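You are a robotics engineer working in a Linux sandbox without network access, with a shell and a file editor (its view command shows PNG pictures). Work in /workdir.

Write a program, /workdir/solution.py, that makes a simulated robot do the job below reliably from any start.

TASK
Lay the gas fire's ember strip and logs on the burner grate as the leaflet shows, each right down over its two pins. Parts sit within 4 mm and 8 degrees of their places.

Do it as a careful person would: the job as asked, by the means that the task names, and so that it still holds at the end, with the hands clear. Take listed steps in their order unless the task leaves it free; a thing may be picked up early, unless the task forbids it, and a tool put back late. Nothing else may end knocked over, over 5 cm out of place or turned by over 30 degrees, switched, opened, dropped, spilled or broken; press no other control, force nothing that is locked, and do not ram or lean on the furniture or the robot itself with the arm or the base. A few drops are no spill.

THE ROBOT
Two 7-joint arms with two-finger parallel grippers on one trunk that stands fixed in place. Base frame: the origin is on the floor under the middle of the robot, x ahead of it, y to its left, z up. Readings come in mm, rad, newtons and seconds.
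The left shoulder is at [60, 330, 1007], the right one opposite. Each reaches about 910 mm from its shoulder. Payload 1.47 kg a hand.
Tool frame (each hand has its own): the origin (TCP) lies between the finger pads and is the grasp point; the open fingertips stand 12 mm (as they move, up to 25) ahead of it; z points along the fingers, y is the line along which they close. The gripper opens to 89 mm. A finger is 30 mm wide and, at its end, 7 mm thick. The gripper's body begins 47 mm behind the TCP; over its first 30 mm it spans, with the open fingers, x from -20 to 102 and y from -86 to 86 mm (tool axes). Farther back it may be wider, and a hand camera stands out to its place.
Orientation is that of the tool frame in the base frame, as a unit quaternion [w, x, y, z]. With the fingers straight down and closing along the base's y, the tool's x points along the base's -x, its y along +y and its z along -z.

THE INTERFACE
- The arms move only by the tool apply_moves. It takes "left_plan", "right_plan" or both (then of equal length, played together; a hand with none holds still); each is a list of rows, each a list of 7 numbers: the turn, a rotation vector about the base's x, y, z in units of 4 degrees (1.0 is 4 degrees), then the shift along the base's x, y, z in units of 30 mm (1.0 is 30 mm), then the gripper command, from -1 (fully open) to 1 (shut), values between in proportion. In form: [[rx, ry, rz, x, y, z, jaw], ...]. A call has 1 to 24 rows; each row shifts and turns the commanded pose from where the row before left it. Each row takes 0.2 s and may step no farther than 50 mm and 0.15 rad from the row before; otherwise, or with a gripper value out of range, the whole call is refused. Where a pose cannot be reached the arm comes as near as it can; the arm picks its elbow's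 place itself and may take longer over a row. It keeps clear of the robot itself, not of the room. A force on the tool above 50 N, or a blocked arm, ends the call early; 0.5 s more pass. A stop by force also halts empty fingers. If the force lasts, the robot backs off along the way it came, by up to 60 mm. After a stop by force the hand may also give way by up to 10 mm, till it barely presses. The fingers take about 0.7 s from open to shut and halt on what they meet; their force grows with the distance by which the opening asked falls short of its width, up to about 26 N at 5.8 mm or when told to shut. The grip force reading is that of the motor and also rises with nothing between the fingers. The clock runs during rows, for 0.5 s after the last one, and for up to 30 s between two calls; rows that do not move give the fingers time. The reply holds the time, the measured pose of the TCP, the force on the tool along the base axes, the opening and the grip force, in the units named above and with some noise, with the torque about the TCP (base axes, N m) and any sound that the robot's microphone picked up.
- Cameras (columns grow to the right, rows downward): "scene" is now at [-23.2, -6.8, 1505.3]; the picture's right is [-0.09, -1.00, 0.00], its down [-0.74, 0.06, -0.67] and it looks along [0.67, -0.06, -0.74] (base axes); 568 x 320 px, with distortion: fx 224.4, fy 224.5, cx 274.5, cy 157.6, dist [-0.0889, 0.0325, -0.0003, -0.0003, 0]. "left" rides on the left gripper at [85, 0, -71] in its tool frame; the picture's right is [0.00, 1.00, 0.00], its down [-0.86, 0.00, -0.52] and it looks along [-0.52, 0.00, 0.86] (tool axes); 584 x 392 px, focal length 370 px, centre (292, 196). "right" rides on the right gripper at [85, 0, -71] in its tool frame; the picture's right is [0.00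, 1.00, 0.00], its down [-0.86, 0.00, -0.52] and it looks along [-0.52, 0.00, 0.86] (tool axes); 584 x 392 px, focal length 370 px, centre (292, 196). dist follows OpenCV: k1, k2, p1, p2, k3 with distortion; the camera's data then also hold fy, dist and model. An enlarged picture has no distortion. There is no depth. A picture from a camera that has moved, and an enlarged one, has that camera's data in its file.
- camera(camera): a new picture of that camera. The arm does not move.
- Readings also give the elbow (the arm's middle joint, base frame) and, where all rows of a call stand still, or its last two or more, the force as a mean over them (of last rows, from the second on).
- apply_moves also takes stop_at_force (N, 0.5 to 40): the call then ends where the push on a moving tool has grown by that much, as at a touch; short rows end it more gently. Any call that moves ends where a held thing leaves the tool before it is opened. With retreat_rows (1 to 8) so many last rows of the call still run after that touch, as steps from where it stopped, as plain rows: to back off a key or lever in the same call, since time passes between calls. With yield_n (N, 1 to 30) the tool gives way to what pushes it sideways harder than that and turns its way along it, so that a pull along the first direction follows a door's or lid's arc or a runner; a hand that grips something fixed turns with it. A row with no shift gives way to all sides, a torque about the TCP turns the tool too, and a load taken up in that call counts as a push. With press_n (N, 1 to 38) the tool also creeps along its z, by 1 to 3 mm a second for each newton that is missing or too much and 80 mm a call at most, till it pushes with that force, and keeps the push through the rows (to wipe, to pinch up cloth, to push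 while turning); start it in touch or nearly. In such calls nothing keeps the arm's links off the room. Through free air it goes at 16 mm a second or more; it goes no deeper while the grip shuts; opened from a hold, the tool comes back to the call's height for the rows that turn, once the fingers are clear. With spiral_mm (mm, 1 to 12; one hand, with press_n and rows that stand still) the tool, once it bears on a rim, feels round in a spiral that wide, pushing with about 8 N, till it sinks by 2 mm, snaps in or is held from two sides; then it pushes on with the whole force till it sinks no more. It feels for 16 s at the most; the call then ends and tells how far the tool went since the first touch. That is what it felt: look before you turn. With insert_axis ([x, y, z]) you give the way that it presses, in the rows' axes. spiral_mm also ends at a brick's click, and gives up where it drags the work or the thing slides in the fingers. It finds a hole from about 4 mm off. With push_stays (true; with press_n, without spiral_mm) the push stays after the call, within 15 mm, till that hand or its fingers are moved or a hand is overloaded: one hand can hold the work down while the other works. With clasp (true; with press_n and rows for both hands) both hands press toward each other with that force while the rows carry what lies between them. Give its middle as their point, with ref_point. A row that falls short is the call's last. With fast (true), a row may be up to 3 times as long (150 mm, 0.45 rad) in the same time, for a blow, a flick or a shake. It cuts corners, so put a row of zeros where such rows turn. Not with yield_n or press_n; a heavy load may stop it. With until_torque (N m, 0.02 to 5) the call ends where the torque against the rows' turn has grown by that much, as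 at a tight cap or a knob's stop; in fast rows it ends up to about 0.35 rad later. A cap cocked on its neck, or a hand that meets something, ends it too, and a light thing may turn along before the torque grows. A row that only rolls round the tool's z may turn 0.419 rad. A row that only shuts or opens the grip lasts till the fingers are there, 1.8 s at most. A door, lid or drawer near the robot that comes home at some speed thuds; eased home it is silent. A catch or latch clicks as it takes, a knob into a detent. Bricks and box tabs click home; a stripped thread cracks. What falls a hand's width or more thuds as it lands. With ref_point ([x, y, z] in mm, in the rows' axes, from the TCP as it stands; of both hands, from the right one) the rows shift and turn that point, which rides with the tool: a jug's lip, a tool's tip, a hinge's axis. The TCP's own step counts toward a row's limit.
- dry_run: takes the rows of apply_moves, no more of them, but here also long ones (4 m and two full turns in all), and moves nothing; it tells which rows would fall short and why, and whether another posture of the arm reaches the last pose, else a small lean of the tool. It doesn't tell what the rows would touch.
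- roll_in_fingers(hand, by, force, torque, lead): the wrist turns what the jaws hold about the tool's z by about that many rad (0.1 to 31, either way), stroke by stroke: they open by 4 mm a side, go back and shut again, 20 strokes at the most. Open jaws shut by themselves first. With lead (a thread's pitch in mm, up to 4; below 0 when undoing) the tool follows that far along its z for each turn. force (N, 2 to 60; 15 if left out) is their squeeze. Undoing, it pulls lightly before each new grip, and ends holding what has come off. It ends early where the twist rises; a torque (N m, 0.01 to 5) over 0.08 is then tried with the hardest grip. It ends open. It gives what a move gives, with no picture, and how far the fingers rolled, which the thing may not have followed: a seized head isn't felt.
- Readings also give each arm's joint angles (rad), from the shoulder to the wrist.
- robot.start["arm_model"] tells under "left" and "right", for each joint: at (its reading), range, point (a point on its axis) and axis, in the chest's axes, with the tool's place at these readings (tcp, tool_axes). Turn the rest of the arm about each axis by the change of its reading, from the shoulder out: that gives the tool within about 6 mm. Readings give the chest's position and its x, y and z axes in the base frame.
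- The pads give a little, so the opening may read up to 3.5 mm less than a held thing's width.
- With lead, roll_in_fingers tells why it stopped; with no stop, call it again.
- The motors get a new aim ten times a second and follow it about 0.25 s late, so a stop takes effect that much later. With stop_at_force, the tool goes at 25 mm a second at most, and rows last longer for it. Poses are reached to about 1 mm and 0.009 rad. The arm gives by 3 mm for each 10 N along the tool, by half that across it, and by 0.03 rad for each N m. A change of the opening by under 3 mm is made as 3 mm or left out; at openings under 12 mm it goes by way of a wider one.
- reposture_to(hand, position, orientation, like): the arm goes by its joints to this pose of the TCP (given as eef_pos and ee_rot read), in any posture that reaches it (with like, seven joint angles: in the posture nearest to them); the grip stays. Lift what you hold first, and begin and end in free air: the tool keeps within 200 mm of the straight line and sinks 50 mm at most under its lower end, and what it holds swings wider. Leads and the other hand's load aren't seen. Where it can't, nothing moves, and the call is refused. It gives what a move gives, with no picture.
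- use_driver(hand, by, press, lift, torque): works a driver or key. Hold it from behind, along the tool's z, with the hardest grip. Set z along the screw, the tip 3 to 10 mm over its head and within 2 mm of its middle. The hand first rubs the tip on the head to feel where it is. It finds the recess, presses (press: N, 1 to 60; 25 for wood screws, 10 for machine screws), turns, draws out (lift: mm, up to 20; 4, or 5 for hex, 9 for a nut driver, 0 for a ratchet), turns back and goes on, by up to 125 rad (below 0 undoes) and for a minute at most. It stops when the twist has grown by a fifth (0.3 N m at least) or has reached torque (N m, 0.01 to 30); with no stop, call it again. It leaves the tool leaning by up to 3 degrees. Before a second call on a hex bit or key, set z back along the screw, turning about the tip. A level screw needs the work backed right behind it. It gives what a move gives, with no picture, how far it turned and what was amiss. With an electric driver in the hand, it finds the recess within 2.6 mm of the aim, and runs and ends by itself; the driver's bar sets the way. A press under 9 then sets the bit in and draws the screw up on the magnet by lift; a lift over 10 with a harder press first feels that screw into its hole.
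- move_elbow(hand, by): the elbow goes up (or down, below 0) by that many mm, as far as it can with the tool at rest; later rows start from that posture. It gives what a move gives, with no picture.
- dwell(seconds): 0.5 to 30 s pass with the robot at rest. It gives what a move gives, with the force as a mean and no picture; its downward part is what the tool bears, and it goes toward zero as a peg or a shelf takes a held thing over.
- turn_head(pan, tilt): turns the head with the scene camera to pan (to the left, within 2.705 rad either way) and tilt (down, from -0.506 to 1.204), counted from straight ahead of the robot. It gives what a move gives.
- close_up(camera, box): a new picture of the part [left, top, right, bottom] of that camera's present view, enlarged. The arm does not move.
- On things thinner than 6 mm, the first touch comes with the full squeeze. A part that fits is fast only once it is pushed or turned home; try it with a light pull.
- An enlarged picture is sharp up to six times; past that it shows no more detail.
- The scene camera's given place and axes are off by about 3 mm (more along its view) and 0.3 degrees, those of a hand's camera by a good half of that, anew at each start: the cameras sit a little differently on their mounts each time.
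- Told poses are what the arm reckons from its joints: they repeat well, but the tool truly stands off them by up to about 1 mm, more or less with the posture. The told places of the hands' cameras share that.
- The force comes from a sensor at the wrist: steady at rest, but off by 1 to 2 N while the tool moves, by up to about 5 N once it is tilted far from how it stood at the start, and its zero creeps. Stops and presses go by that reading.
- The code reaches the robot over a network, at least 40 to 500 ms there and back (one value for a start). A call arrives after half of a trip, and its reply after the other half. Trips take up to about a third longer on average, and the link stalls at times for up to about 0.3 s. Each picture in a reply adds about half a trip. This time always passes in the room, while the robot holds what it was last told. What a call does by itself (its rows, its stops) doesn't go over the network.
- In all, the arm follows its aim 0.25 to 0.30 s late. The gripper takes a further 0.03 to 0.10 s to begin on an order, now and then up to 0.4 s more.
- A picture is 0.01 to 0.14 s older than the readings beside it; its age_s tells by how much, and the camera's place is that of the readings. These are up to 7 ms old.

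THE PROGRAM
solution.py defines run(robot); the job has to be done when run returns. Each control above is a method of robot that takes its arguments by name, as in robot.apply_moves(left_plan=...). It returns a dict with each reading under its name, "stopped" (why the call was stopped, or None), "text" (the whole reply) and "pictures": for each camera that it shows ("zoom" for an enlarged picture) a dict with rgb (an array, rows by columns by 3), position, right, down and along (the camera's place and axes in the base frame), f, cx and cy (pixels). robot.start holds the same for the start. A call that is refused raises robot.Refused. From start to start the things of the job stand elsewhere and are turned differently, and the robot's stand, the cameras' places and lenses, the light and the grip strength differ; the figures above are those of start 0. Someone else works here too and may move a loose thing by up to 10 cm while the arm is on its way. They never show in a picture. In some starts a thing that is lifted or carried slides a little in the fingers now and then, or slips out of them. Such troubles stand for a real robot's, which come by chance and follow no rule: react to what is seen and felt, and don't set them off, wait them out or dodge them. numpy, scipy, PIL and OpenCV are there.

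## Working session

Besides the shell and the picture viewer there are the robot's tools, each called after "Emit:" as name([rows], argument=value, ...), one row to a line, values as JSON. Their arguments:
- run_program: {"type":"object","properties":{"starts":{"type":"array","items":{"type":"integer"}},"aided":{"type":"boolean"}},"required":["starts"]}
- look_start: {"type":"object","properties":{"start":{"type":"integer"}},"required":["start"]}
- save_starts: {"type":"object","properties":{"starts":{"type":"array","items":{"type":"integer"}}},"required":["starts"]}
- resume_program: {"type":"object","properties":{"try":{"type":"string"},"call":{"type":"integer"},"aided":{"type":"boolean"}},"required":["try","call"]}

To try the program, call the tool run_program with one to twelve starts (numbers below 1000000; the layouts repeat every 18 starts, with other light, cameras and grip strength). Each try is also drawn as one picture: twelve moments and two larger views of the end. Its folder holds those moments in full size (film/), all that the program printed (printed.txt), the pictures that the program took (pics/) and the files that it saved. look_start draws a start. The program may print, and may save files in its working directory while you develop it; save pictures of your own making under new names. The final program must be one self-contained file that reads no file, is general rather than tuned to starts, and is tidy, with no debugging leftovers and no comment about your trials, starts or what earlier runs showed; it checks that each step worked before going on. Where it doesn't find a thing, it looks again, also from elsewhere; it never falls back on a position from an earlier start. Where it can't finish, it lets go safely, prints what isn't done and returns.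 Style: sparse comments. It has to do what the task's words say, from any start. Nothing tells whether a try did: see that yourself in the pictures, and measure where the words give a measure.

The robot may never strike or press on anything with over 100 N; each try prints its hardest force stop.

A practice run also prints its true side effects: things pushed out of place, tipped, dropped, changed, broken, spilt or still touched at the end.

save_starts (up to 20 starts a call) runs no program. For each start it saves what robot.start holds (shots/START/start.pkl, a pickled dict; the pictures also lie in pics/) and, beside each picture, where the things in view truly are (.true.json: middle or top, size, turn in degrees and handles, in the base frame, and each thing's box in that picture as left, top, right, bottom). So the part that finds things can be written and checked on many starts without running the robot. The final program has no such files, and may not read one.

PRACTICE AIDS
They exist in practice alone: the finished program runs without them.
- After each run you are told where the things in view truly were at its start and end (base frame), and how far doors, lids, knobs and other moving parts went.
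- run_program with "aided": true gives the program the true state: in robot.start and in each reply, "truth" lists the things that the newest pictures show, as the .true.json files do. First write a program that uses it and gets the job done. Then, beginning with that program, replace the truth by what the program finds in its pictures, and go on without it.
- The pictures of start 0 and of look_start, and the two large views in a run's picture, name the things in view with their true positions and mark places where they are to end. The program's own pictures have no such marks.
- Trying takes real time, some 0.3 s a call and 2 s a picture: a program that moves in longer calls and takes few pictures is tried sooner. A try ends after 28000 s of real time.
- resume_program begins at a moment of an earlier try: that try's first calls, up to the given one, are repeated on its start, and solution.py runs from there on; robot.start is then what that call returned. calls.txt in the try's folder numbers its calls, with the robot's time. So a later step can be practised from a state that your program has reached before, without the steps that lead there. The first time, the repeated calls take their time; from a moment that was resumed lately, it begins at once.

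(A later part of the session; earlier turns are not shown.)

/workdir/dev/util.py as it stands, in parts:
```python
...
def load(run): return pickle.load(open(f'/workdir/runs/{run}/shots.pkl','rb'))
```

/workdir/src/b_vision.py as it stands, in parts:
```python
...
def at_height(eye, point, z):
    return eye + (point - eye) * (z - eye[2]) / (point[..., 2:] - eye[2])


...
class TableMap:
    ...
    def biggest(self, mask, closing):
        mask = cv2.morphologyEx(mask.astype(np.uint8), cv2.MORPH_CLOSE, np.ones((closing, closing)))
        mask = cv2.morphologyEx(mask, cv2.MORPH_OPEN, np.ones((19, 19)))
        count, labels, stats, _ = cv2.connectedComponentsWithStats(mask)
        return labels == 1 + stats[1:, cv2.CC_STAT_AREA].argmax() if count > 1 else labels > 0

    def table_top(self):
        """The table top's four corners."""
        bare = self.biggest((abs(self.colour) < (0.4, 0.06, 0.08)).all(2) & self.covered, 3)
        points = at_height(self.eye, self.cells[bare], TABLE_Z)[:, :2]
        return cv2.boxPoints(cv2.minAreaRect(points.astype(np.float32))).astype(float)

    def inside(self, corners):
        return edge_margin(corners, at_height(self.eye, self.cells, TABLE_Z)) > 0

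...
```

```bash
cd /workdir; cat src/b_vision.py
```

```text
# ---------------------------------------------------------------- seeing

class View:
    """A picture and its camera. mount is the camera's error as known so far, shared by its views."""

    def __init__(self, data, mount):
        self.data, self.mount = data, mount
        self.told = pose(data["position"], np.stack([data["right"], data["down"], data["along"]], 1))
        self.rgb = np.asarray(data["rgb"], np.float32)
        self.grey = self.rgb.mean(2)
        self.size = np.array(self.grey.shape[::-1])

    @property
    def frame(self):
        return self.told @ twist(self.mount)

    @property
    def eye(self):
        return self.frame[:3, 3]

    def project(self, points):
        data, seen = self.data, local(self.frame, points)
        xy = seen[..., :2] / np.maximum(seen[..., 2:], 1.0)
        if data.get("dist") is not None:
            square = np.minimum((xy ** 2).sum(-1, keepdims=True), 2.5)
            xy = xy * (1 + data["dist"][0] * square + data["dist"][1] * square ** 2)
        return xy * (data["f"], data.get("fy", data["f"])) + (data["cx"], data["cy"])

    def shows(self, points):
        pixels = self.project(points)
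        return ((pixels > 0) & (pixels < self.size)).all(-1)

    def sample(self, image, points):
        """The image at a list or a grid of points in the room; NaN outside the picture."""
        pixels = (self.project(points) - 0.5).astype(np.float32)
        grid = pixels if pixels.ndim == 3 else pixels[None]
        values = cv2.remap(image, grid, None, cv2.INTER_LINEAR, borderValue=(np.nan,) * 4)
        return values.reshape(pixels.shape[:-1] + image.shape[2:])

    def silhouette(self, solids):
        mask = np.zeros(self.grey.shape, np.float32)
        for solid in solids:
            pixels = np.clip(self.project(apply(solid.frame, CORNERS * solid.half)), -2e4, 2e4)
            cv2.fillConvexPoly(mask, cv2.convexHull(pixels.astype(np.int32)), 1.0)
        return mask


def at_height(eye, point, z):
    return eye + (point - eye) * (z - eye[2]) / (point[..., 2:] - eye[2])


# Says that points of a thing lie at those seen (camera frame) along the weights, which are 1 / uncertainty long.
Sighting = namedtuple("Sighting", "view points seen weights")


def misfit(sighting, frame):
    view, points, seen, weights = sighting
    return ((local(view.frame, apply(frame, points)) - seen) * weights).sum(1)


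def fit_pose(frame, sightings, play, pivot=None):
    """Moves frame onto the sightings; play is how far it may shift and turn along the pivot's axes."""
    pivot = frame if pivot is None else pivot
    rest = np.linalg.inv(pivot) @ frame

    def moved(x):
        return pivot @ twist(x * play) @ rest

    def errors(x):
        return np.concatenate([misfit(sighting, moved(x)) for sighting in sightings] + [x])

    result = least_squares(errors, np.zeros(6), loss="soft_l1")
    return moved(result.x), np.abs(result.fun[:-6])


def find_hole(view, guess, axes, reach):
    """The middle and the apparent radius of the dark circle near guess, in the plane of axes' x and y."""
    pitch = 0.25
    ticks = np.arange(-int((reach + 7) / pitch), int((reach + 7) / pitch) + 1) * pitch
    grid = np.stack(np.meshgrid(ticks, ticks), -1)
    plane = axes[:, :2].T
    scale = view.data["f"] / np.linalg.norm(guess - view.eye)
    grey = cv2.GaussianBlur(view.grey, (0, 0), max(0.6, 0.1 * scale))
    patch = cv2.GaussianBlur(np.log(view.sample(grey, guess + grid @ plane) + 8), (0, 0), 1.2)
    slope = np.nan_to_num(np.stack(np.gradient(patch)[::-1], -1))
    slope /= np.linalg.norm(slope, axis=-1, keepdims=True) + 0.02
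    cut = slice(len(ticks) // 2 - 23, len(ticks) // 2 + 24)
    ring = np.exp(-0.5 * ((np.linalg.norm(grid[cut, cut], axis=-1) - HOLE_RADIUS) / 0.35) ** 2)
    kernel = unit(grid[cut, cut]) * (ring / ring.sum())[..., None]
    score = sum(cv2.filter2D(slope[..., k], -1, kernel[..., k]) for k in (0, 1))
    score[np.linalg.norm(grid, axis=-1) > reach] = 0
    if score.max() < 0.3:
        return None
    middle, radius = grid[np.unravel_index(score.argmax(), score.shape)], HOLE_RADIUS

    around = np.arange(72) * np.pi / 36
    basis = np.stack([np.cos(around), np.sin(around), np.ones(72)], 1)
    steps = np.linspace(-1.3, 1.3, 53)
    for _ in range(2):
        spokes = middle + basis[:, None, :2] * (radius + steps)[:, None]
        profile = cv2.GaussianBlur(view.sample(grey, guess + spokes @ plane), (0, 0), 3, sigmaY=0.8)
        rise = np.nan_to_num(np.gradient(profile, axis=1))
        rim, usable = steps[rise.argmax(1)], rise.max(1) > 0
        weight = usable * 1.0
        for width in (0.6, 0.3, 0.2, 0.15, 0.15):
            change = np.linalg.lstsq(basis * weight[:, None], rim * weight, rcond=None)[0]
            error = np.abs(rim - basis @ change)
            weight = usable / (1 + (error / width) ** 2)
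        middle, radius = middle + change[:2], radius + change[2]
    if (usable & (error < 0.35)).mean() < 0.7:
        return None
    return guess + middle @ plane, radius


def sight_hole(view, frame, hole, reach):
    guess = apply(frame, hole)
    found = find_hole(view, guess, frame[:3, :3], reach)
    if found is None:
        return None
    seen = local(view.frame, found[0])
    far = np.linalg.norm(seen)
    if abs(found[1] - HOLE_RADIUS) > 0.4 + HOLE_RADIUS * reach / far:
        return None
    along = unit(seen)
    across = unit(np.cross(along, [0, 1, 0]))
    blur = 0.05 + 0.3 * far / view.data["f"]
    weights = np.array([across / 0.5, np.cross(along, across) / 0.5, along * HOLE_RADIUS / (far * blur)])
    return Sighting(view, np.tile(hole, (3, 1)), np.tile(seen * HOLE_RADIUS / found[1], (3, 1)), weights)


def level_pose(part, sightings, z):
    """The part lying level at height z with its holes on the two lines of sight, if they fit it."""
    a, b = [at_height(s.view.eye, apply(s.view.frame, s.seen[0]), z + part.height) for s in sightings]
    if abs(np.linalg.norm(b - a) - part.span) > 1.8:
        return None
    return level((a + b) / 2 - UP * part.height, np.arctan2(b[1] - a[1], b[0] - a[0]))


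def contour(solids, eye):
    """Points on the boxes' edges that bound them as seen from eye, and the ways outward there."""
    points, normals = [], []
    for (frame, half, _), k, si, sj in itertools.product(solids, range(3), (-1, 1), (-1, 1)):
        i, j, source = (k + 1) % 3, (k + 2) % 3, local(frame, eye)
        if (si * source[i] > half[i]) == (sj * source[j] > half[j]):
            continue
        edge = np.zeros((max(2, int(half[k] / 2)), 3))
        edge[:, k] = np.linspace(3 - half[k], half[k] - 3, len(edge))
        edge[:, i], edge[:, j] = si * half[i], sj * half[j]
        out = unit(np.cross(np.eye(3)[k], edge - source))
        points.append(apply(frame, edge))
        normals.append(out * np.sign(out[:, [i]] * si + out[:, [j]] * sj) @ frame[:3, :3].T)
    return np.vstack(points), np.vstack(normals)


def sight_grate(view, frame, reach, others=()):
    """The steps from dark to light near the grate's expected outline, and how many were looked for."""
    points, out = contour(grate_body(frame), view.eye)
    mask = view.silhouette(grate_body(frame) + list(others))
    free = (view.sample(mask, points + 2.5 * out) == 0) & (view.sample(mask, points + 5 * out) == 0)
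    steps = np.arange(-reach - 1.5, reach + 1.55, 0.1)
    lines = points[:, None] + steps[:, None] * out[:, None]
    profile = view.sample(cv2.GaussianBlur(view.grey, (0, 0), 0.8), lines)
    rise = np.nan_to_num(np.gradient(cv2.GaussianBlur(profile, (0, 1), 2.5), axis=1))
    row, best = np.arange(len(points)), rise[:, 15:-15].argmax(1) + 15
    good = free & (profile[row, best + 14] + 10 > 1.6 * (profile[row, best - 14] + 10))
    sighting = Sighting(view, local(frame, points[good]), local(view.frame, lines[row, best][good]),
                        out[good] @ view.frame[:3, :3] / 0.3)
    return sighting, free.sum()


def fit_grate(views, frame, reaches, others=()):
    """The grate's pose refined on its outline, and the share of the outline that fits."""
    share = 0.0
    for reach in reaches:
        sightings, counts = zip(*[sight_grate(view, frame, reach, others) for view in views])
        frame, errors = fit_pose(frame, sightings, np.array([20, 20, 0, 0, 0, 0.2]))
        share = (errors < 4).sum() / max(sum(counts), 40)
    return frame, share


class TableMap:
    """The views laid out flat a little above the table top, with each cell's likely material."""

    CELL = 3.0

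    def __init__(self, views):
        self.eye = views[0].eye
        x, y = np.meshgrid(np.arange(400, 1150, self.CELL), np.arange(-900, 700, self.CELL))
        self.cells = np.dstack([x, y, np.full_like(x, TABLE_Z + 18)])
        layers = np.array([view.sample(cv2.GaussianBlur(view.rgb, (0, 0), 1.2), self.cells) for view in views])
        count = np.isfinite(layers).sum(0)
        self.covered = count[..., 0] > 0
        red, green, blue = np.moveaxis(np.log(np.nansum(layers, 0) / np.maximum(count, 1) + 6), -1, 0)
        colour = np.dstack([green, red - green, green - blue])

        u, v = (x - 750) / 300, (y + 100) / 600
        core = self.covered & (abs(u) < 0.8) & (abs(v) < 0.95)
        terms = np.dstack([u ** 0, u, v, u * u, u * v, v * v])
        table = np.median(colour[core & (green > np.percentile(green[core], 35))], axis=0)
        for _ in range(3):
            bare = core & (abs(colour - table) < (0.25, 0.05, 0.07)).all(2)
            normal = terms[bare].T @ terms[bare] + np.diag([1e-6, 5, 5, 20, 20, 20])
            table = terms @ np.linalg.solve(normal, terms[bare].T @ colour[bare])
        self.colour = colour - table
        odds = {name: (1 + (((self.colour - mean) / spread) ** 2).sum(2) / 6) ** -4.5 / np.prod(spread)
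                for name, (mean, spread) in COLOURS.items()}
        total = sum(odds.values()) + 1.0
        self.chance = {name: (self.covered * value / total).astype(np.float32) for name, value in odds.items()}

    def biggest(self, mask, closing):
        mask = cv2.morphologyEx(mask.astype(np.uint8), cv2.MORPH_CLOSE, np.ones((closing, closing)))
        mask = cv2.morphologyEx(mask, cv2.MORPH_OPEN, np.ones((19, 19)))
        count, labels, stats, _ = cv2.connectedComponentsWithStats(mask)
        return labels == 1 + stats[1:, cv2.CC_STAT_AREA].argmax() if count > 1 else labels > 0

    def table_top(self):
        """The table top's four corners."""
        bare = self.biggest((abs(self.colour) < (0.4, 0.06, 0.08)).all(2) & self.covered, 3)
        points = at_height(self.eye, self.cells[bare], TABLE_Z)[:, :2]
        return cv2.boxPoints(cv2.minAreaRect(points.astype(np.float32))).astype(float)

    def inside(self, corners):
        return edge_margin(corners, at_height(self.eye, self.cells, TABLE_Z)) > 0

    def leaflet(self, corners):
        """The leaning leaflet as solids: none where there is none."""
        pale = (self.colour[..., 0] > -0.1) & (self.colour[..., 1] < -0.08) & (self.colour[..., 2] < -0.14)
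        pale &= self.covered & self.inside(corners)
        count, labels, stats, _ = cv2.connectedComponentsWithStats(pale.astype(np.uint8))
        widths = stats[1:, cv2.CC_STAT_HEIGHT] * self.CELL
        if count < 2 or widths.max() < 250:
            return []
        sheet = labels == 1 + widths.argmax()
        rows = np.flatnonzero(sheet.any(1))
        foot = at_height(self.eye, self.cells[rows, sheet[rows].argmax(1)], TABLE_Z)
        step = foot[30:] - foot[:-30]
        slope = np.median(step[:, 0] / step[:, 1])
        ahead = foot[:, 0] - slope * foot[:, 1]
        straight = foot[abs(ahead - np.percentile(ahead, 40, method="nearest")) < 6]
        frame = level((straight[0] + straight[-1]) / 2, -np.arctan(slope)) @ pose(axes=rot([0, 0.42, 0]))
        return [Solid(frame @ pose((40, 0, 150)), np.array([42.0, 225.0, 155.0]))]

    def hidden_by(self, solids):
        mask = np.zeros(self.covered.shape, np.uint8)
        for solid in solids:
            points = at_height(self.eye, apply(solid.frame, CORNERS * solid.half), self.cells[0, 0, 2])
            cells = (points - self.cells[0, 0])[:, :2] / self.CELL
            cv2.fillConvexPoly(mask, cv2.convexHull(cells.round().astype(np.int32)), 1)
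        return mask > 0

    def find_bar(self, chance, length, width):
        """The rectangle that best covers a patch of chance: its score (1 at best), middle and yaw."""
        ticks = np.arange(-int(np.hypot(length, width) / 2 / self.CELL) - 9, 0.5) * self.CELL
        x, y = np.meshgrid(*[np.r_[ticks, -ticks[-2::-1]]] * 2)
        best = (-1.0, None, 0.0)
        for step, count in ((np.pi / 24, 12), (np.pi / 144, 4)):
            for yaw in best[2] + step * np.arange(-count, count):
                out = np.maximum(abs(x * np.cos(yaw) + y * np.sin(yaw)) - length / 2,
                                 abs(y * np.cos(yaw) - x * np.sin(yaw)) - width / 2)
                body, rim = np.clip(0.5 - out / 12, 0, 1), np.clip(1 - abs(out - 16) / 10, 0, 1)
                kernel = body / body.sum() - 0.8 * rim / rim.sum()
                score = cv2.filter2D(chance, -1, kernel, borderType=cv2.BORDER_CONSTANT)
                if score.max() > best[0]:
                    best = (score.max(), self.cells[np.unravel_index(score.argmax(), score.shape)], yaw)
        return best


def edge_margin(corners, points):
    """How far the points lie inside the rectangle with these corners."""
    inward = unit(corners.mean(0) - (corners + np.roll(corners, 1, 0)) / 2)
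    return ((points[..., None, :2] - corners) * inward).sum(-1).min(-1)
```

```bash
cd /workdir; cat dev/base0.py; cat dev/lib.py; cat dev/util.py; cat dev/t1.py; cat mont.py
```

```text
import numpy as np, pickle, time
from scipy.spatial.transform import Rotation

UP = np.array([0.0, 0.0, 1.0])
SIDE = {"left": 1.0, "right": -1.0}

def rot(v): return Rotation.from_rotvec(v).as_matrix()
def rotvec(R): return Rotation.from_matrix(R).as_rotvec()
def unit(v): return v / np.linalg.norm(v, axis=-1, keepdims=True)
def pose(R=np.eye(3), p=(0, 0, 0)):
    T = np.eye(4); T[:3, :3] = R; T[:3, 3] = p
    return T
def toolR(yaw, pitch=0., roll=0.):
    "yaw: heading of tool x (camera side); pitch>0 raises the camera side; roll about heading"
    yaw,pitch,roll=np.radians([yaw,pitch,roll])
    return rot([0,0,yaw]) @ rot([roll,0,0]) @ rot([0,-pitch,0]) @ np.diag([1.,-1,-1])

class Arm:
    def __init__(self, model, chest):
        self.at = np.array(model["at"]); self.range = np.array(model["range"])
        self.point = np.array(model["point"]) + chest
        self.axis = unit(np.array(model["axis"]))
        self.tool = pose(np.array(model["tool_axes"]).T, np.array(model["tcp"]) + chest)
    def fk(self, q):
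        R, p = np.eye(3), np.zeros(3); P=[]; A=[]
        turns = rot(self.axis * (q - self.at)[:, None])
        for c, a, t in zip(self.point, self.axis, turns):
            P.append(R @ c + p); A.append(R @ a)
            p = p + R @ (c - t @ c); R = R @ t
        return pose(R, p) @ self.tool, np.array(P), np.array(A)
    def ik(self, T, q=None):
        rest=np.array([0,.5,0,1.4,0,1.2,0.])
        q = rest.copy() if q is None else np.array(q)
        W = np.array([0.05,0,1,0,.5,0,0])
        for i in range(80):
            F, P, A = self.fk(q)
            e = np.r_[(T[:3,3]-F[:3,3])/300, rotvec(T[:3,:3]@F[:3,:3].T)]
            J = np.vstack([np.cross(A, F[:3,3]-P).T/300, A.T])
            Ji = J.T @ np.linalg.inv(J@J.T + 1e-3*np.eye(6))
            d = Ji@e
            if i<60:
                n=np.linalg.svd(J)[2][-1]; d -= .5*n*(n@(W*q))
            q = q + d*min(1, .3/(np.abs(d).max()+1e-9))
            q[3]=max(q[3],.5)
        q[6]=(q[6]+np.pi)%(2*np.pi)-np.pi
        return q, np.linalg.norm(e)*300

class Rig:
    def __init__(self, robot):
        self.robot=robot; self.s=robot.start
        self.arm={h:Arm(robot.start['arm_model'][h], np.array(robot.start['chest position'])) for h in SIDE}
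        self.jaw={h:-1. for h in SIDE}; self.shots=[]; self.truth={}
        self.note(robot.start)
    def note(self,r):
        for t in r.get('truth',[]): self.truth[t['name']]=t
    def tcp(self,h):
        w,x,y,z=self.s[h+'_ee_rot']
        return pose(Rotation.from_quat([x,y,z,w]).as_matrix(), self.s[h+'_eef_pos'])
    def show(self,h,tag=''):
        s=self.s
        print(tag,h,'t',s['t'],s[h+'_eef_pos'],s[h+'_ee_rot'],'F',s[h+'_ft_force'],s.get(h+'_mean force'),s[h+'_moment'],'open',s[h+'_opening'],s[h+'_grasp_force'],'q',s[h+'_joint angles'],s['stopped'],
          [l for l in s['text'].split('\n') if not l.startswith(('t:','left_','right_','chest','head')) and 'joints allow' not in l])
    def swing(self,h,T):
        q,e=self.arm[h].ik(T)
        x,y,z,w=Rotation.from_matrix(T[:3,:3]).as_quat()
        t=time.time()
        try:
            self.s=self.robot.reposture_to(hand=h,position=T[:3,3].tolist(),orientation=[w,x,y,z],like=q.tolist())
        except self.robot.Refused as ex:
            print('refused',ex, q.round(2), e); return False
        self.show(h,f'swing {q.round(2)} {e:.1f} {time.time()-t:.1f}s'); return True
    def line(self,h,T=None,opening=None,step=40,turn=.13,still=0,**kw):
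        if opening is not None: self.jaw[h]=float(np.clip(1-2*opening/88.8,-1,1))
        T0=self.tcp(h)
        if T is None: T=T0
        d=T[:3,3]-T0[:3,3]; w=rotvec(T[:3,:3]@T0[:3,:3].T)
        n=int(max(1,np.ceil(np.linalg.norm(d)/step),np.ceil(np.linalg.norm(w)/turn)))
        rows=[(np.degrees(w)/4/n).tolist()+(d/30/n).tolist()+[self.jaw[h]]]*n+[[0]*6+[self.jaw[h]]]*still
        for i in range(0,len(rows),24):
            self.s=self.robot.apply_moves(**{h+'_plan':rows[i:i+24]},**kw)
            if self.s['stopped']: break
        self.show(h,'line')
    def pic(self,c,box=None,tag=''):
        r=self.robot.camera(camera=c) if box is None else self.robot.close_up(camera=c,box=[float(b) for b in box])
        self.note(r)
        p=dict(list(r['pictures'].values())[0]); p.update(cam=c,tag=tag,box=box,truth=dict(self.truth),state={k:v for k,v in self.s.items() if k not in('pictures','text','truth')})
        self.shots.append(p); return p
    def save(self):
        pickle.dump(self.shots,open('shots.pkl','wb'))

CAM=np.array([85.,0,-71]); LOOK=np.array([-.5175,0,.8557])
def project(p,X):
    d=np.asarray(X,float)-p['position']; z=d@p['along']
    x,y=d@p['right']/z,d@p['down']/z
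    if 'dist' in p:
        r=x*x+y*y; k=1+p['dist'][0]*r+p['dist'][1]*r*r; x,y=x*k,y*k
    return np.stack([p['cx']+p['f']*x,p['cy']+p.get('fy',p['f'])*y],-1)
def viewpose(target,dist,yaw,pitch,roll=0):
    R=toolR(yaw,pitch,roll); l=unit(np.array([-.40,0,.92]))
    return pose(R,np.array(target)-R@(CAM+l*dist))
def zoom_at(g,c,ref,X,mm,tag=''):
    u=project(ref,X); s=ref['f']*mm/((np.array(X)-ref['position'])@ref['along'])/2
    H,W=ref['rgb'].shape[:2]
    if not(0<u[0]<W and 0<u[1]<H): print('out of view',tag); return
    try: return g.pic(c,[max(0,u[0]-s*W/H),max(0,u[1]-s),min(W,u[0]+s*W/H),min(H,u[1]+s)],tag)
    except g.robot.Refused as e: print('refused',e)
import sys,glob; sys.path.insert(0,'/workdir/dev')
from util import *
exec(compile(''.join(open(f).read() for f in sorted(glob.glob('/workdir/src/*.py'))),'/workdir/dev/joined.py','exec'))
open('/workdir/dev/joined.py','w').write(''.join(open(f).read() for f in sorted(glob.glob('/workdir/src/*.py'))))
np.set_printoptions(precision=2,suppress=True,linewidth=170)
SURVEYS=sorted(glob.glob('/workdir/runs/00[78]_start*'),key=lambda r:int(r.split('start')[1])%18)
TRUTH=pickle.load(open('/workdir/dev/truth.pkl','rb'))
def true_pose(t):
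    F=level([*t['centre'][:2],t['foot_top_z'][0]],np.radians(t['yaw']))
    return F@pose((-12.5,17.4,0)) if t['name']==GRATE else F
import numpy as np, pickle, cv2
from PIL import Image
def sheet(ims,out='pics/m.png',cols=4,scale=1.,labels=None):
    ims=[cv2.resize(np.ascontiguousarray(i),None,fx=scale,fy=scale,interpolation=cv2.INTER_AREA if scale<1 else cv2.INTER_CUBIC) for i in ims]
    ims=[np.dstack([i]*3) if i.ndim==2 else i for i in ims]
    h=max(i.shape[0] for i in ims);w=max(i.shape[1] for i in ims); rows=-(-len(ims)//cols)
    M=np.zeros((rows*h,cols*w,3),np.uint8)
    for k,i in enumerate(ims):
        y,x=k//cols*h,k%cols*w; M[y:y+i.shape[0],x:x+i.shape[1]]=np.clip(i,0,255)
        if labels: cv2.putText(M,str(labels[k]),(x+2,y+12),0,.42,(0,255,255),1,cv2.LINE_AA)
    Image.fromarray(M).save(out)
def load(run): return pickle.load(open(f'/workdir/runs/{run}/shots.pkl','rb'))
from lib import *
import time
ims=[];ROOM={}
for k,r in enumerate(SURVEYS):
    t0=time.time()
    V=[View(s,np.zeros(6)) for s in load(r.split('/')[-1]) if s['tag']=='tile']
    M=TableMap(V); top=M.table_top(); leaf=M.leaflet(top); ROOM[k]=(top,[tuple(s) for s in leaf])
    free=M.inside(top)&~M.hidden_by(leaf)
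    sc,c,yaw=M.find_bar((M.chance[GRATE]+M.chance['charred log'])*free,365,210)
    c=at_height(M.eye,c,TABLE_Z+28)-28*UP
    fits=[fit_grate(V,level(c,yaw+a),(14,8,4,2)) for a in (0,np.pi)]
    G,sh=max(fits,key=lambda f:f[1]); T=true_pose(TRUTH[k][GRATE])
    print(k,'top',top.min(0).round(),top.max(0).round(),'G %.2f'%sc,(c-T[:3,3])[:2].round(),[round(f[1],2) for f in fits],(G-T)[:2,3].round(1),np.degrees(wrap(yaw_of(G)-yaw_of(T))).round(1),end='\n    ')
    free&=~M.hidden_by(solids_of(GRATE,G))
    for n,p in PARTS.items():
        ch=M.chance[n]+(M.chance[GRATE] if n=='charred log' else 0)
        sc,c,yaw=M.find_bar(ch*free,p.length,p.width*1.2); c=at_height(M.eye,c,TABLE_Z+p.height*.7); c[2]=TABLE_Z
        T=true_pose(TRUTH[k][n]); F=level(c,yaw)
        e=min(np.linalg.norm(apply(f,holes_of(p))-apply(T,holes_of(p)),axis=1).max() for f in (F,F@HALF_TURN))
        print(n[:4],'%.2f %.0f'%(sc,e),end=' | ')
    print('%.1fs'%(time.time()-t0))
    im=np.clip(128+M.colour*[100,400,400],0,255); im[~free]*=.5
    ims.append(im.astype(np.uint8).transpose(1,0,2)[::-1,::-1])
sheet(ims,cols=3,scale=.8,labels=list(range(18))); pickle.dump(ROOM,open('dev/room.pkl','wb'))
import sys,numpy as np
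from PIL import Image
def mont(files,out,cols=2,scale=1):
    ims=[Image.open(f).convert('RGB') for f in files]
    ims=[i.resize((int(i.width*scale),int(i.height*scale)),Image.LANCZOS) for i in ims]
    w=max(i.width for i in ims);h=max(i.height for i in ims)
    rows=(len(ims)+cols-1)//cols
    M=Image.new('RGB',(w*cols,h*rows))
    for k,i in enumerate(ims): M.paste(i,((k%cols)*w,(k//cols)*h))
    M.save(out)
if __name__=='__main__':
    mont(sys.argv[4:],sys.argv[1],int(sys.argv[2]),float(sys.argv[3]))
```

Emit:
look_start(start=0)

```text
t: 0.0
left_eef_pos: [432.3, 164.8, 1066.9]
left_ee_rot: [0.0, 0.0, 1.0, 0.0]
left_ft_force: [0.0, 0.0, 0.0]
left_moment: [0.0, 0.0, 0.0]
left_opening: 88.8
left_grasp_force: 0.0
left_joint angles: [0.691, -0.251, -0.239, 2.009, -0.059, 1.377, -2.67]
left_elbow: [50.0, 354.9, 1303.1]
right_eef_pos: [403.9, -225.1, 1051.6]
right_ee_rot: [0.0, 0.0, 1.0, 0.0]
right_ft_force: [0.0, 0.0, 0.0]
right_moment: [0.0, 0.0, 0.0]
right_opening: 88.8
right_grasp_force: 0.0
right_joint angles: [1.351, -0.644, -0.785, 2.171, -0.442, 1.468, -2.419]
right_elbow: [64.0, -481.1, 1263.8]
chest position: [0.1, -0.1, 1007.0]
chest axes: [[1.0, 0.0, 0.0], [0.0, 1.0, 0.0], [0.0, 0.0, 1.0]]
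head pan, tilt: [-0.086, 0.833]
pictures: runs/010_start0/pics/000_scene.png, runs/010_start0/pics/000_right.png, runs/010_start0/pics/000_left.png
```

```bash
cd /workdir; python3 - <<'E'
import pickle
T=pickle.load(open('dev/truth.pkl','rb'))
for k in range(18):
    print(k,' '.join('%s(%d,%d,%d)'%(n.split()[-2][:3] if ' ' in n else n[:4],t['centre'][0],t['centre'][1],t['yaw']) for n,t in sorted(T[k].items())))
print(T[0])
E
ls runs | head -50; cat dev/e4.py
```

```text
0 bir(628,-465,7) bur(725,-122,-85) cha(628,-609,127) emb(648,235,5) gre(623,367,162) oak(743,144,7) spl(629,-382,-1) thi(807,-533,-61)
1 bir(677,-472,-1) bur(648,-125,-89) cha(627,-605,102) emb(746,244,-7) gre(575,368,-56) oak(749,133,1) spl(640,-372,6) thi(916,-491,152)
2 bir(602,-445,-5) bur(655,-128,-89) cha(656,-589,-74) emb(677,255,14) gre(684,394,-17) oak(724,145,4) spl(632,-375,0) thi(842,-222,-104)
3 bir(661,-522,-28) bur(671,-164,-85) cha(663,-663,179) emb(685,187,179) gre(649,298,57) oak(710,95,0) spl(626,-413,3) thi(864,-233,-87)
4 bir(671,-454,-8) bur(685,-117,-83) cha(614,-564,-43) emb(690,224,-2) gre(729,334,70) oak(701,150,5) spl(696,-377,3) thi(854,-570,161)
5 bir(620,-499,-170) bur(727,-169,-97) cha(597,-663,116) emb(707,183,-4) gre(637,271,159) oak(738,93,-4) spl(652,-423,-3) thi(812,-568,90)
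6 bir(677,-506,-15) bur(666,-144,-89) cha(574,-675,2) emb(752,208,-8) gre(646,346,-56) oak(691,99,1) spl(686,-401,3) thi(889,-366,120)
7 bir(669,-454,13) bur(681,-95,-92) cha(630,-593,34) emb(711,232,-1) gre(691,351,74) oak(704,160,0) spl(668,-372,0) thi(853,-505,80)
8 bir(661,-416,-13) bur(717,15,1) cha(591,-531,147) emb(669,276,2) gre(709,433,-33) oak(727,213,0) spl(628,-248,2) thi(818,-379,-106)
9 bir(640,-510,-39) bur(677,-119,86) cha(664,-643,156) emb(748,220,6) gre(681,300,-5) oak(748,131,-1) spl(635,-361,-1) thi(908,-516,179)
10 bir(665,-411,-1) bur(696,-63,-94) cha(732,-601,-87) emb(699,280,2) gre(656,377,23) oak(742,200,-1) spl(647,-314,-1) thi(878,-445,97)
11 bir(603,-521,-9) bur(663,-162,-89) cha(650,-626,21) emb(777,201,6) gre(703,346,36) oak(712,102,1) spl(625,-420,-1) thi(882,-516,-99)
12 bir(618,-453,174) bur(708,-103,-84) cha(633,-613,-18) emb(668,255,6) gre(648,421,125) oak(710,145,0) spl(735,-348,1) thi(854,-489,176)
13 bir(632,-545,6) bur(737,-179,-175) cha(690,-659,175) emb(694,134,10) gre(600,215,6) oak(726,44,-2) spl(655,-456,175) thi(838,-560,102)
14 bir(610,-425,-5) bur(742,-118,-6) cha(593,-599,-47) emb(715,241,4) gre(750,385,85) oak(752,129,12) spl(626,-330,-14) thi(903,-485,-174)
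15 bir(623,-549,1) bur(652,-153,-92) cha(645,-679,-125) emb(704,186,0) gre(694,297,57) oak(710,99,-1) spl(720,-420,1) thi(815,-260,92)
16 bir(716,-455,0) bur(700,-109,-89) cha(753,-577,86) emb(733,240,2) gre(713,334,-33) oak(750,147,-6) spl(641,-358,176) thi(878,-368,180)
17 bir(671,-564,-88) bur(711,-165,-94) cha(567,-598,93) emb(688,211,176) gre(712,324,-56) oak(723,87,-2) spl(663,-417,4) thi(837,-584,55)
{'burner grate': {'name': 'burner grate', 'centre': [725.0, -122.0, 778.0], 'size': [384.0, 241.0, 76.0], 'yaw': -85.0, 'tilt': 0, 'foot_top_z': [740.0, 816.0]}, 'ember strip': {'name': 'ember strip', 'centre': [648.0, 235.0, 751.0], 'size': [260.0, 28.0, 22.0], 'yaw': 5.0, 'tilt': 0, 'foot_top_z': [740.0, 762.0]}, 'long oak log': {'name': 'long oak log', 'centre': [743.0, 144.0, 773.0], 'size': [335.0, 53.0, 67.0], 'yaw': 7.0, 'tilt': 0, 'foot_top_z': [740.0, 807.0]}, 'charred log': {'name': 'charred log', 'centre': [628.0, -609.0, 773.0], 'size': [125.0, 47.0, 67.0], 'yaw': 127.0, 'tilt': 0, 'foot_top_z': [740.0, 807.0]}, 'split log': {'name': 'split log', 'centre': [629.0, -382.0, 773.0], 'size': [190.0, 47.0, 67.0], 'yaw': -1.0, 'tilt': 0, 'foot_top_z': [740.0, 807.0]}, 'birch log': {'name': 'birch log', 'centre': [628.0, -465.0, 767.0], 'size': [165.0, 39.0, 55.0], 'yaw': 7.0, 'tilt': 0, 'foot_top_z': [740.0, 795.0]}, 'grey log': {'name': 'grey log', 'centre': [623.0, 367.0, 767.0], 'size': [145.0, 39.0, 55.0], 'yaw': 162.0, 'tilt': 0, 'foot_top_z': [740.0, 795.0]}, 'thin branch': {'name': 'thin branch', 'centre': [807.0, -533.0, 753.0], 'size': [225.0, 29.0, 26.0], 'yaw': -61.0, 'tilt': 0, 'foot_top_z': [740.0, 766.0]}}
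002_start1
003_start10
004_start10
005_start10
006_start10
007_start10
007_start18
007_start19
007_start20
007_start21
007_start22
007_start23
007_start24
007_start25
007_start26
008_start27
008_start29
008_start30
008_start31
008_start32
008_start33
008_start34
008_start35
009_start3
010_start0
def run(robot):
    g=Rig(robot); show=g.show; g.show=lambda *a:None
    park={h:pose(toolR(SIDE[h]*50,5),[260,SIDE[h]*560,1020]) for h in SIDE}
    for h in SIDE: g.swing(h,park[h])
    g.swing('left',pose(toolR(-90,105),[480,120,1000]))
    p=np.array([480,-330,1020.])
    for yaw,ops in ((-90,(88,60,38,0)),(0,(50,))):
        g.swing('right',pose(toolR(yaw),p)); ref=g.pic('left')
        for o in ops:
            g.line('right',opening=o,still=2); show('right'); zoom_at(g,'left',ref,p+UP*70,240,'grip'); zoom_at(g,'left',ref,p+UP*20,110,'grip')
    g.save()
    g.swing('left',park['left'])
    r=robot.dry_run(right_plan=[[0,0,0,0,0,0,0]]); print([t for t in r['truth'] if 'log' not in t['name']])
```

```bash
cd /workdir; python3 mont.py pics/m.png 1 2.2 runs/010_start0/pics/000_scene.png; ls pics; ls runs/010_start0/pics
```

```text
all0.png
all1.png
m.png
000_left.json
000_left.png
000_right.json
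000_right.png
000_scene.json
000_scene.png
```

View /workdir/pics/m.png

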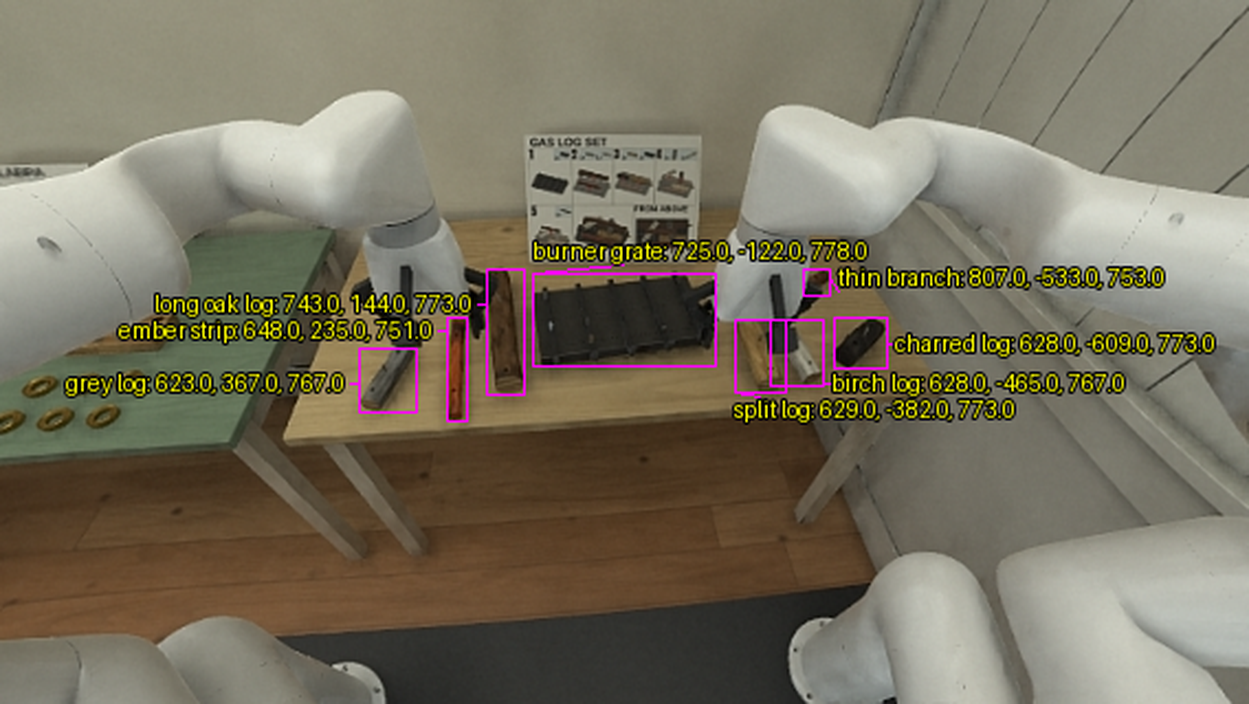

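```bash
cd /workdir; python3 - <<'E'
s=open('src/b_vision.py').read()
a=s.index("    def biggest(self, mask, closing):"); b=s.index("    def inside(self, corners):")
s=s[:a]+'''    def table_top(self):
        """The table top's four corners."""
        bare = ((abs(self.colour) < (0.4, 0.06, 0.08)).all(2) & self.covered).astype(np.uint8)
        _, labels, stats, _ = cv2.connectedComponentsWithStats(cv2.morphologyEx(bare, cv2.MORPH_OPEN, np.ones((19, 19))))
        wide = (labels > 0) & (stats[labels, cv2.CC_STAT_AREA] > 2000)
        points = at_height(self.eye, self.cells[wide], TABLE_Z)[:, :2]
        return cv2.boxPoints(cv2.minAreaRect(points.astype(np.float32))).astype(float)

'''+s[b:]
open('src/b_vision.py','w').write(s)
E
python3 dev/t1.py
```

```text
0 top [ 487. -743.] [1175.  550.] G 0.87 [ 2. -2.] [np.float64(0.53), np.float64(0.35)] [3.3 1.5] 0.0
    embe 0.66 4 | long 0.73 22 | spli 0.86 11 | char 0.74 31 | grey 0.64 14 | birc 0.75 6 | thin 0.79 5 | 2.3s
1 top [ 487. -759.] [1175.  538.] G 0.84 [ 2. -9.] [np.float64(0.52), np.float64(0.35)] [ 2.6 -9.4] -0.1
    embe 0.69 13 | long 0.74 20 | spli 0.87 11 | char 0.85 14 | grey 0.76 13 | birc 0.82 12 | thin 0.64 19 | 2.2s
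2 top [ 487. -752.] [1175.  544.] G 0.82 [ 3. -3.] [np.float64(0.38), np.float64(0.25)] [ 4.  -2.9] 0.4
    embe 0.64 3 | long 0.74 17 | spli 0.87 12 | char 0.85 10 | grey 0.68 9 | birc 0.73 13 | thin 0.83 3 | 2.2s
3 top [ 487. -799.] [1175.  492.] G 0.82 [ 0. -4.] [np.float64(0.47), np.float64(0.32)] [ 1.1 -2.8] 0.2
    embe 0.66 8 | long 0.75 6 | spli 0.88 9 | char 0.88 11 | grey 0.72 6 | birc 0.74 13 | thin 0.84 7 | 2.2s
4 top [ 487. -743.] [1175.  547.] G 0.81 [ 1. -1.] [np.float64(0.53), np.float64(0.35)] [1.8 0.6] -0.4
    embe 0.65 2 | long 0.74 13 | spli 0.87 12 | char 0.72 29 | grey 0.77 5 | birc 0.74 8 | thin 0.67 8 | 2.2s
5 top [ 484. -805.] [1175.  492.] G 0.82 [ 1. -7.] [np.float64(0.31), np.float64(0.48)] [ 2.1 -6.7] -0.6
    embe 0.67 9 | long 0.75 17 | spli 0.86 8 | char 0.79 24 | grey 0.64 12 | birc 0.78 10 | thin 0.89 14 | 2.2s
6 top [ 484. -783.] [1175.  501.] G 0.79 [-2.  4.] [np.float64(0.4), np.float64(0.27)] [-3.   5.9] 0.3
    embe 0.68 5 | long 0.75 10 | spli 0.85 12 | char 0.91 20 | grey 0.79 4 | birc 0.75 11 | thin 0.79 7 | 2.2s
7 top [ 481. -746.] [1175.  544.] G 0.87 [-5. -3.] [np.float64(0.49), np.float64(0.33)] [-4.7 -2.5] -0.3
    embe 0.65 9 | long 0.73 10 | spli 0.86 4 | char 0.93 17 | grey 0.76 4 | birc 0.79 3 | thin 0.86 17 | 2.2s
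8 top [ 484. -700.] [1175.  599.] G 0.82 [4. 0.] [np.float64(0.66), np.float64(0.25)] [ 2.8 -2.6] 0.2
    embe 0.64 3 | long 0.74 17 | spli 0.84 7 | char 0.73 23 | grey 0.71 12 | birc 0.76 6 | thin 0.87 9 | 2.3s
9 top [ 490. -752.] [1175.  544.] G 0.85 [ 5. -3.] [np.float64(0.41), np.float64(0.64)] [ 6.  -1.8] 0.0
    embe 0.64 4 | long 0.74 17 | spli 0.83 15 | char 0.78 17 | grey 0.66 13 | birc 0.78 18 | thin 0.76 14 | 2.3s
10 top [ 484. -697.] [1175.  593.] G 0.84 [-3. -5.] [np.float64(0.36), np.float64(0.52)] [-2.4 -4.3] -0.5
    embe 0.67 7 | long 0.74 16 | spli 0.86 3 | char 0.92 16 | grey 0.63 8 | birc 0.81 5 | thin 0.86 12 | 2.3s
11 top [ 481. -792.] [1175.  498.] G 0.78 [-5.  1.] [np.float64(0.48), np.float64(0.31)] [-4.5  0.7] 0.2
    embe 0.64 8 | long 0.75 8 | spli 0.87 6 | char 0.91 16 | grey 0.65 9 | birc 0.82 5 | thin 0.89 12 | 2.3s
12 top [ 490. -746.] [1175.  544.] G 0.84 [ 5. -6.] [np.float64(0.5), np.float64(0.33)] [ 5.8 -4.2] -0.6
    embe 0.65 7 | long 0.73 18 | spli 0.83 12 | char 0.80 22 | grey 0.72 8 | birc 0.80 13 | thin 0.75 8 | 2.3s
13 top [ 490. -851.] [1169.  455.] G 0.76 [ 5. -3.] [np.float64(0.21), np.float64(0.39)] [8.1 2.5] 0.1
    embe 0.63 25 | long 0.74 24 | spli 0.85 19 | char 0.86 17 | grey 0.64 19 | birc 0.82 11 | thin 0.86 9 | 2.0s
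14 top [ 484. -743.] [1175.  553.] G 0.77 [0. 5.] [np.float64(0.58), np.float64(0.25)] [0.7 2.5] -0.3
    embe 0.66 3 | long 0.74 17 | spli 0.82 9 | char 0.74 28 | grey 0.78 10 | birc 0.79 7 | thin 0.83 6 | 2.3s
15 top [ 487. -789.] [1175.  495.] G 0.88 [-0.  2.] [np.float64(0.36), np.float64(0.25)] [-1.3  3.3] 0.6
    embe 0.64 5 | long 0.75 8 | spli 0.84 11 | char 0.88 15 | grey 0.71 8 | birc 0.83 9 | thin 0.73 5 | 2.3s
16 top [ 484. -737.] [1175.  553.] G 0.81 [-0.  1.] [np.float64(0.52), np.float64(0.34)] [0.5 3.7] -0.2
    embe 0.66 2 | long 0.75 9 | spli 0.84 12 | char 0.91 18 | grey 0.74 10 | birc 0.82 11 | thin 0.75 10 | 2.3s
17 top [ 478. -789.] [1175.  498.] G 0.89 [-9. -0.] [np.float64(0.36), np.float64(0.52)] [-9.2  2. ] 0.2
    embe 0.68 13 | long 0.73 4 | spli 0.86 6 | char 0.88 24 | grey 0.76 7 | birc 0.82 10 | thin 0.88 21 | 2.2s
```

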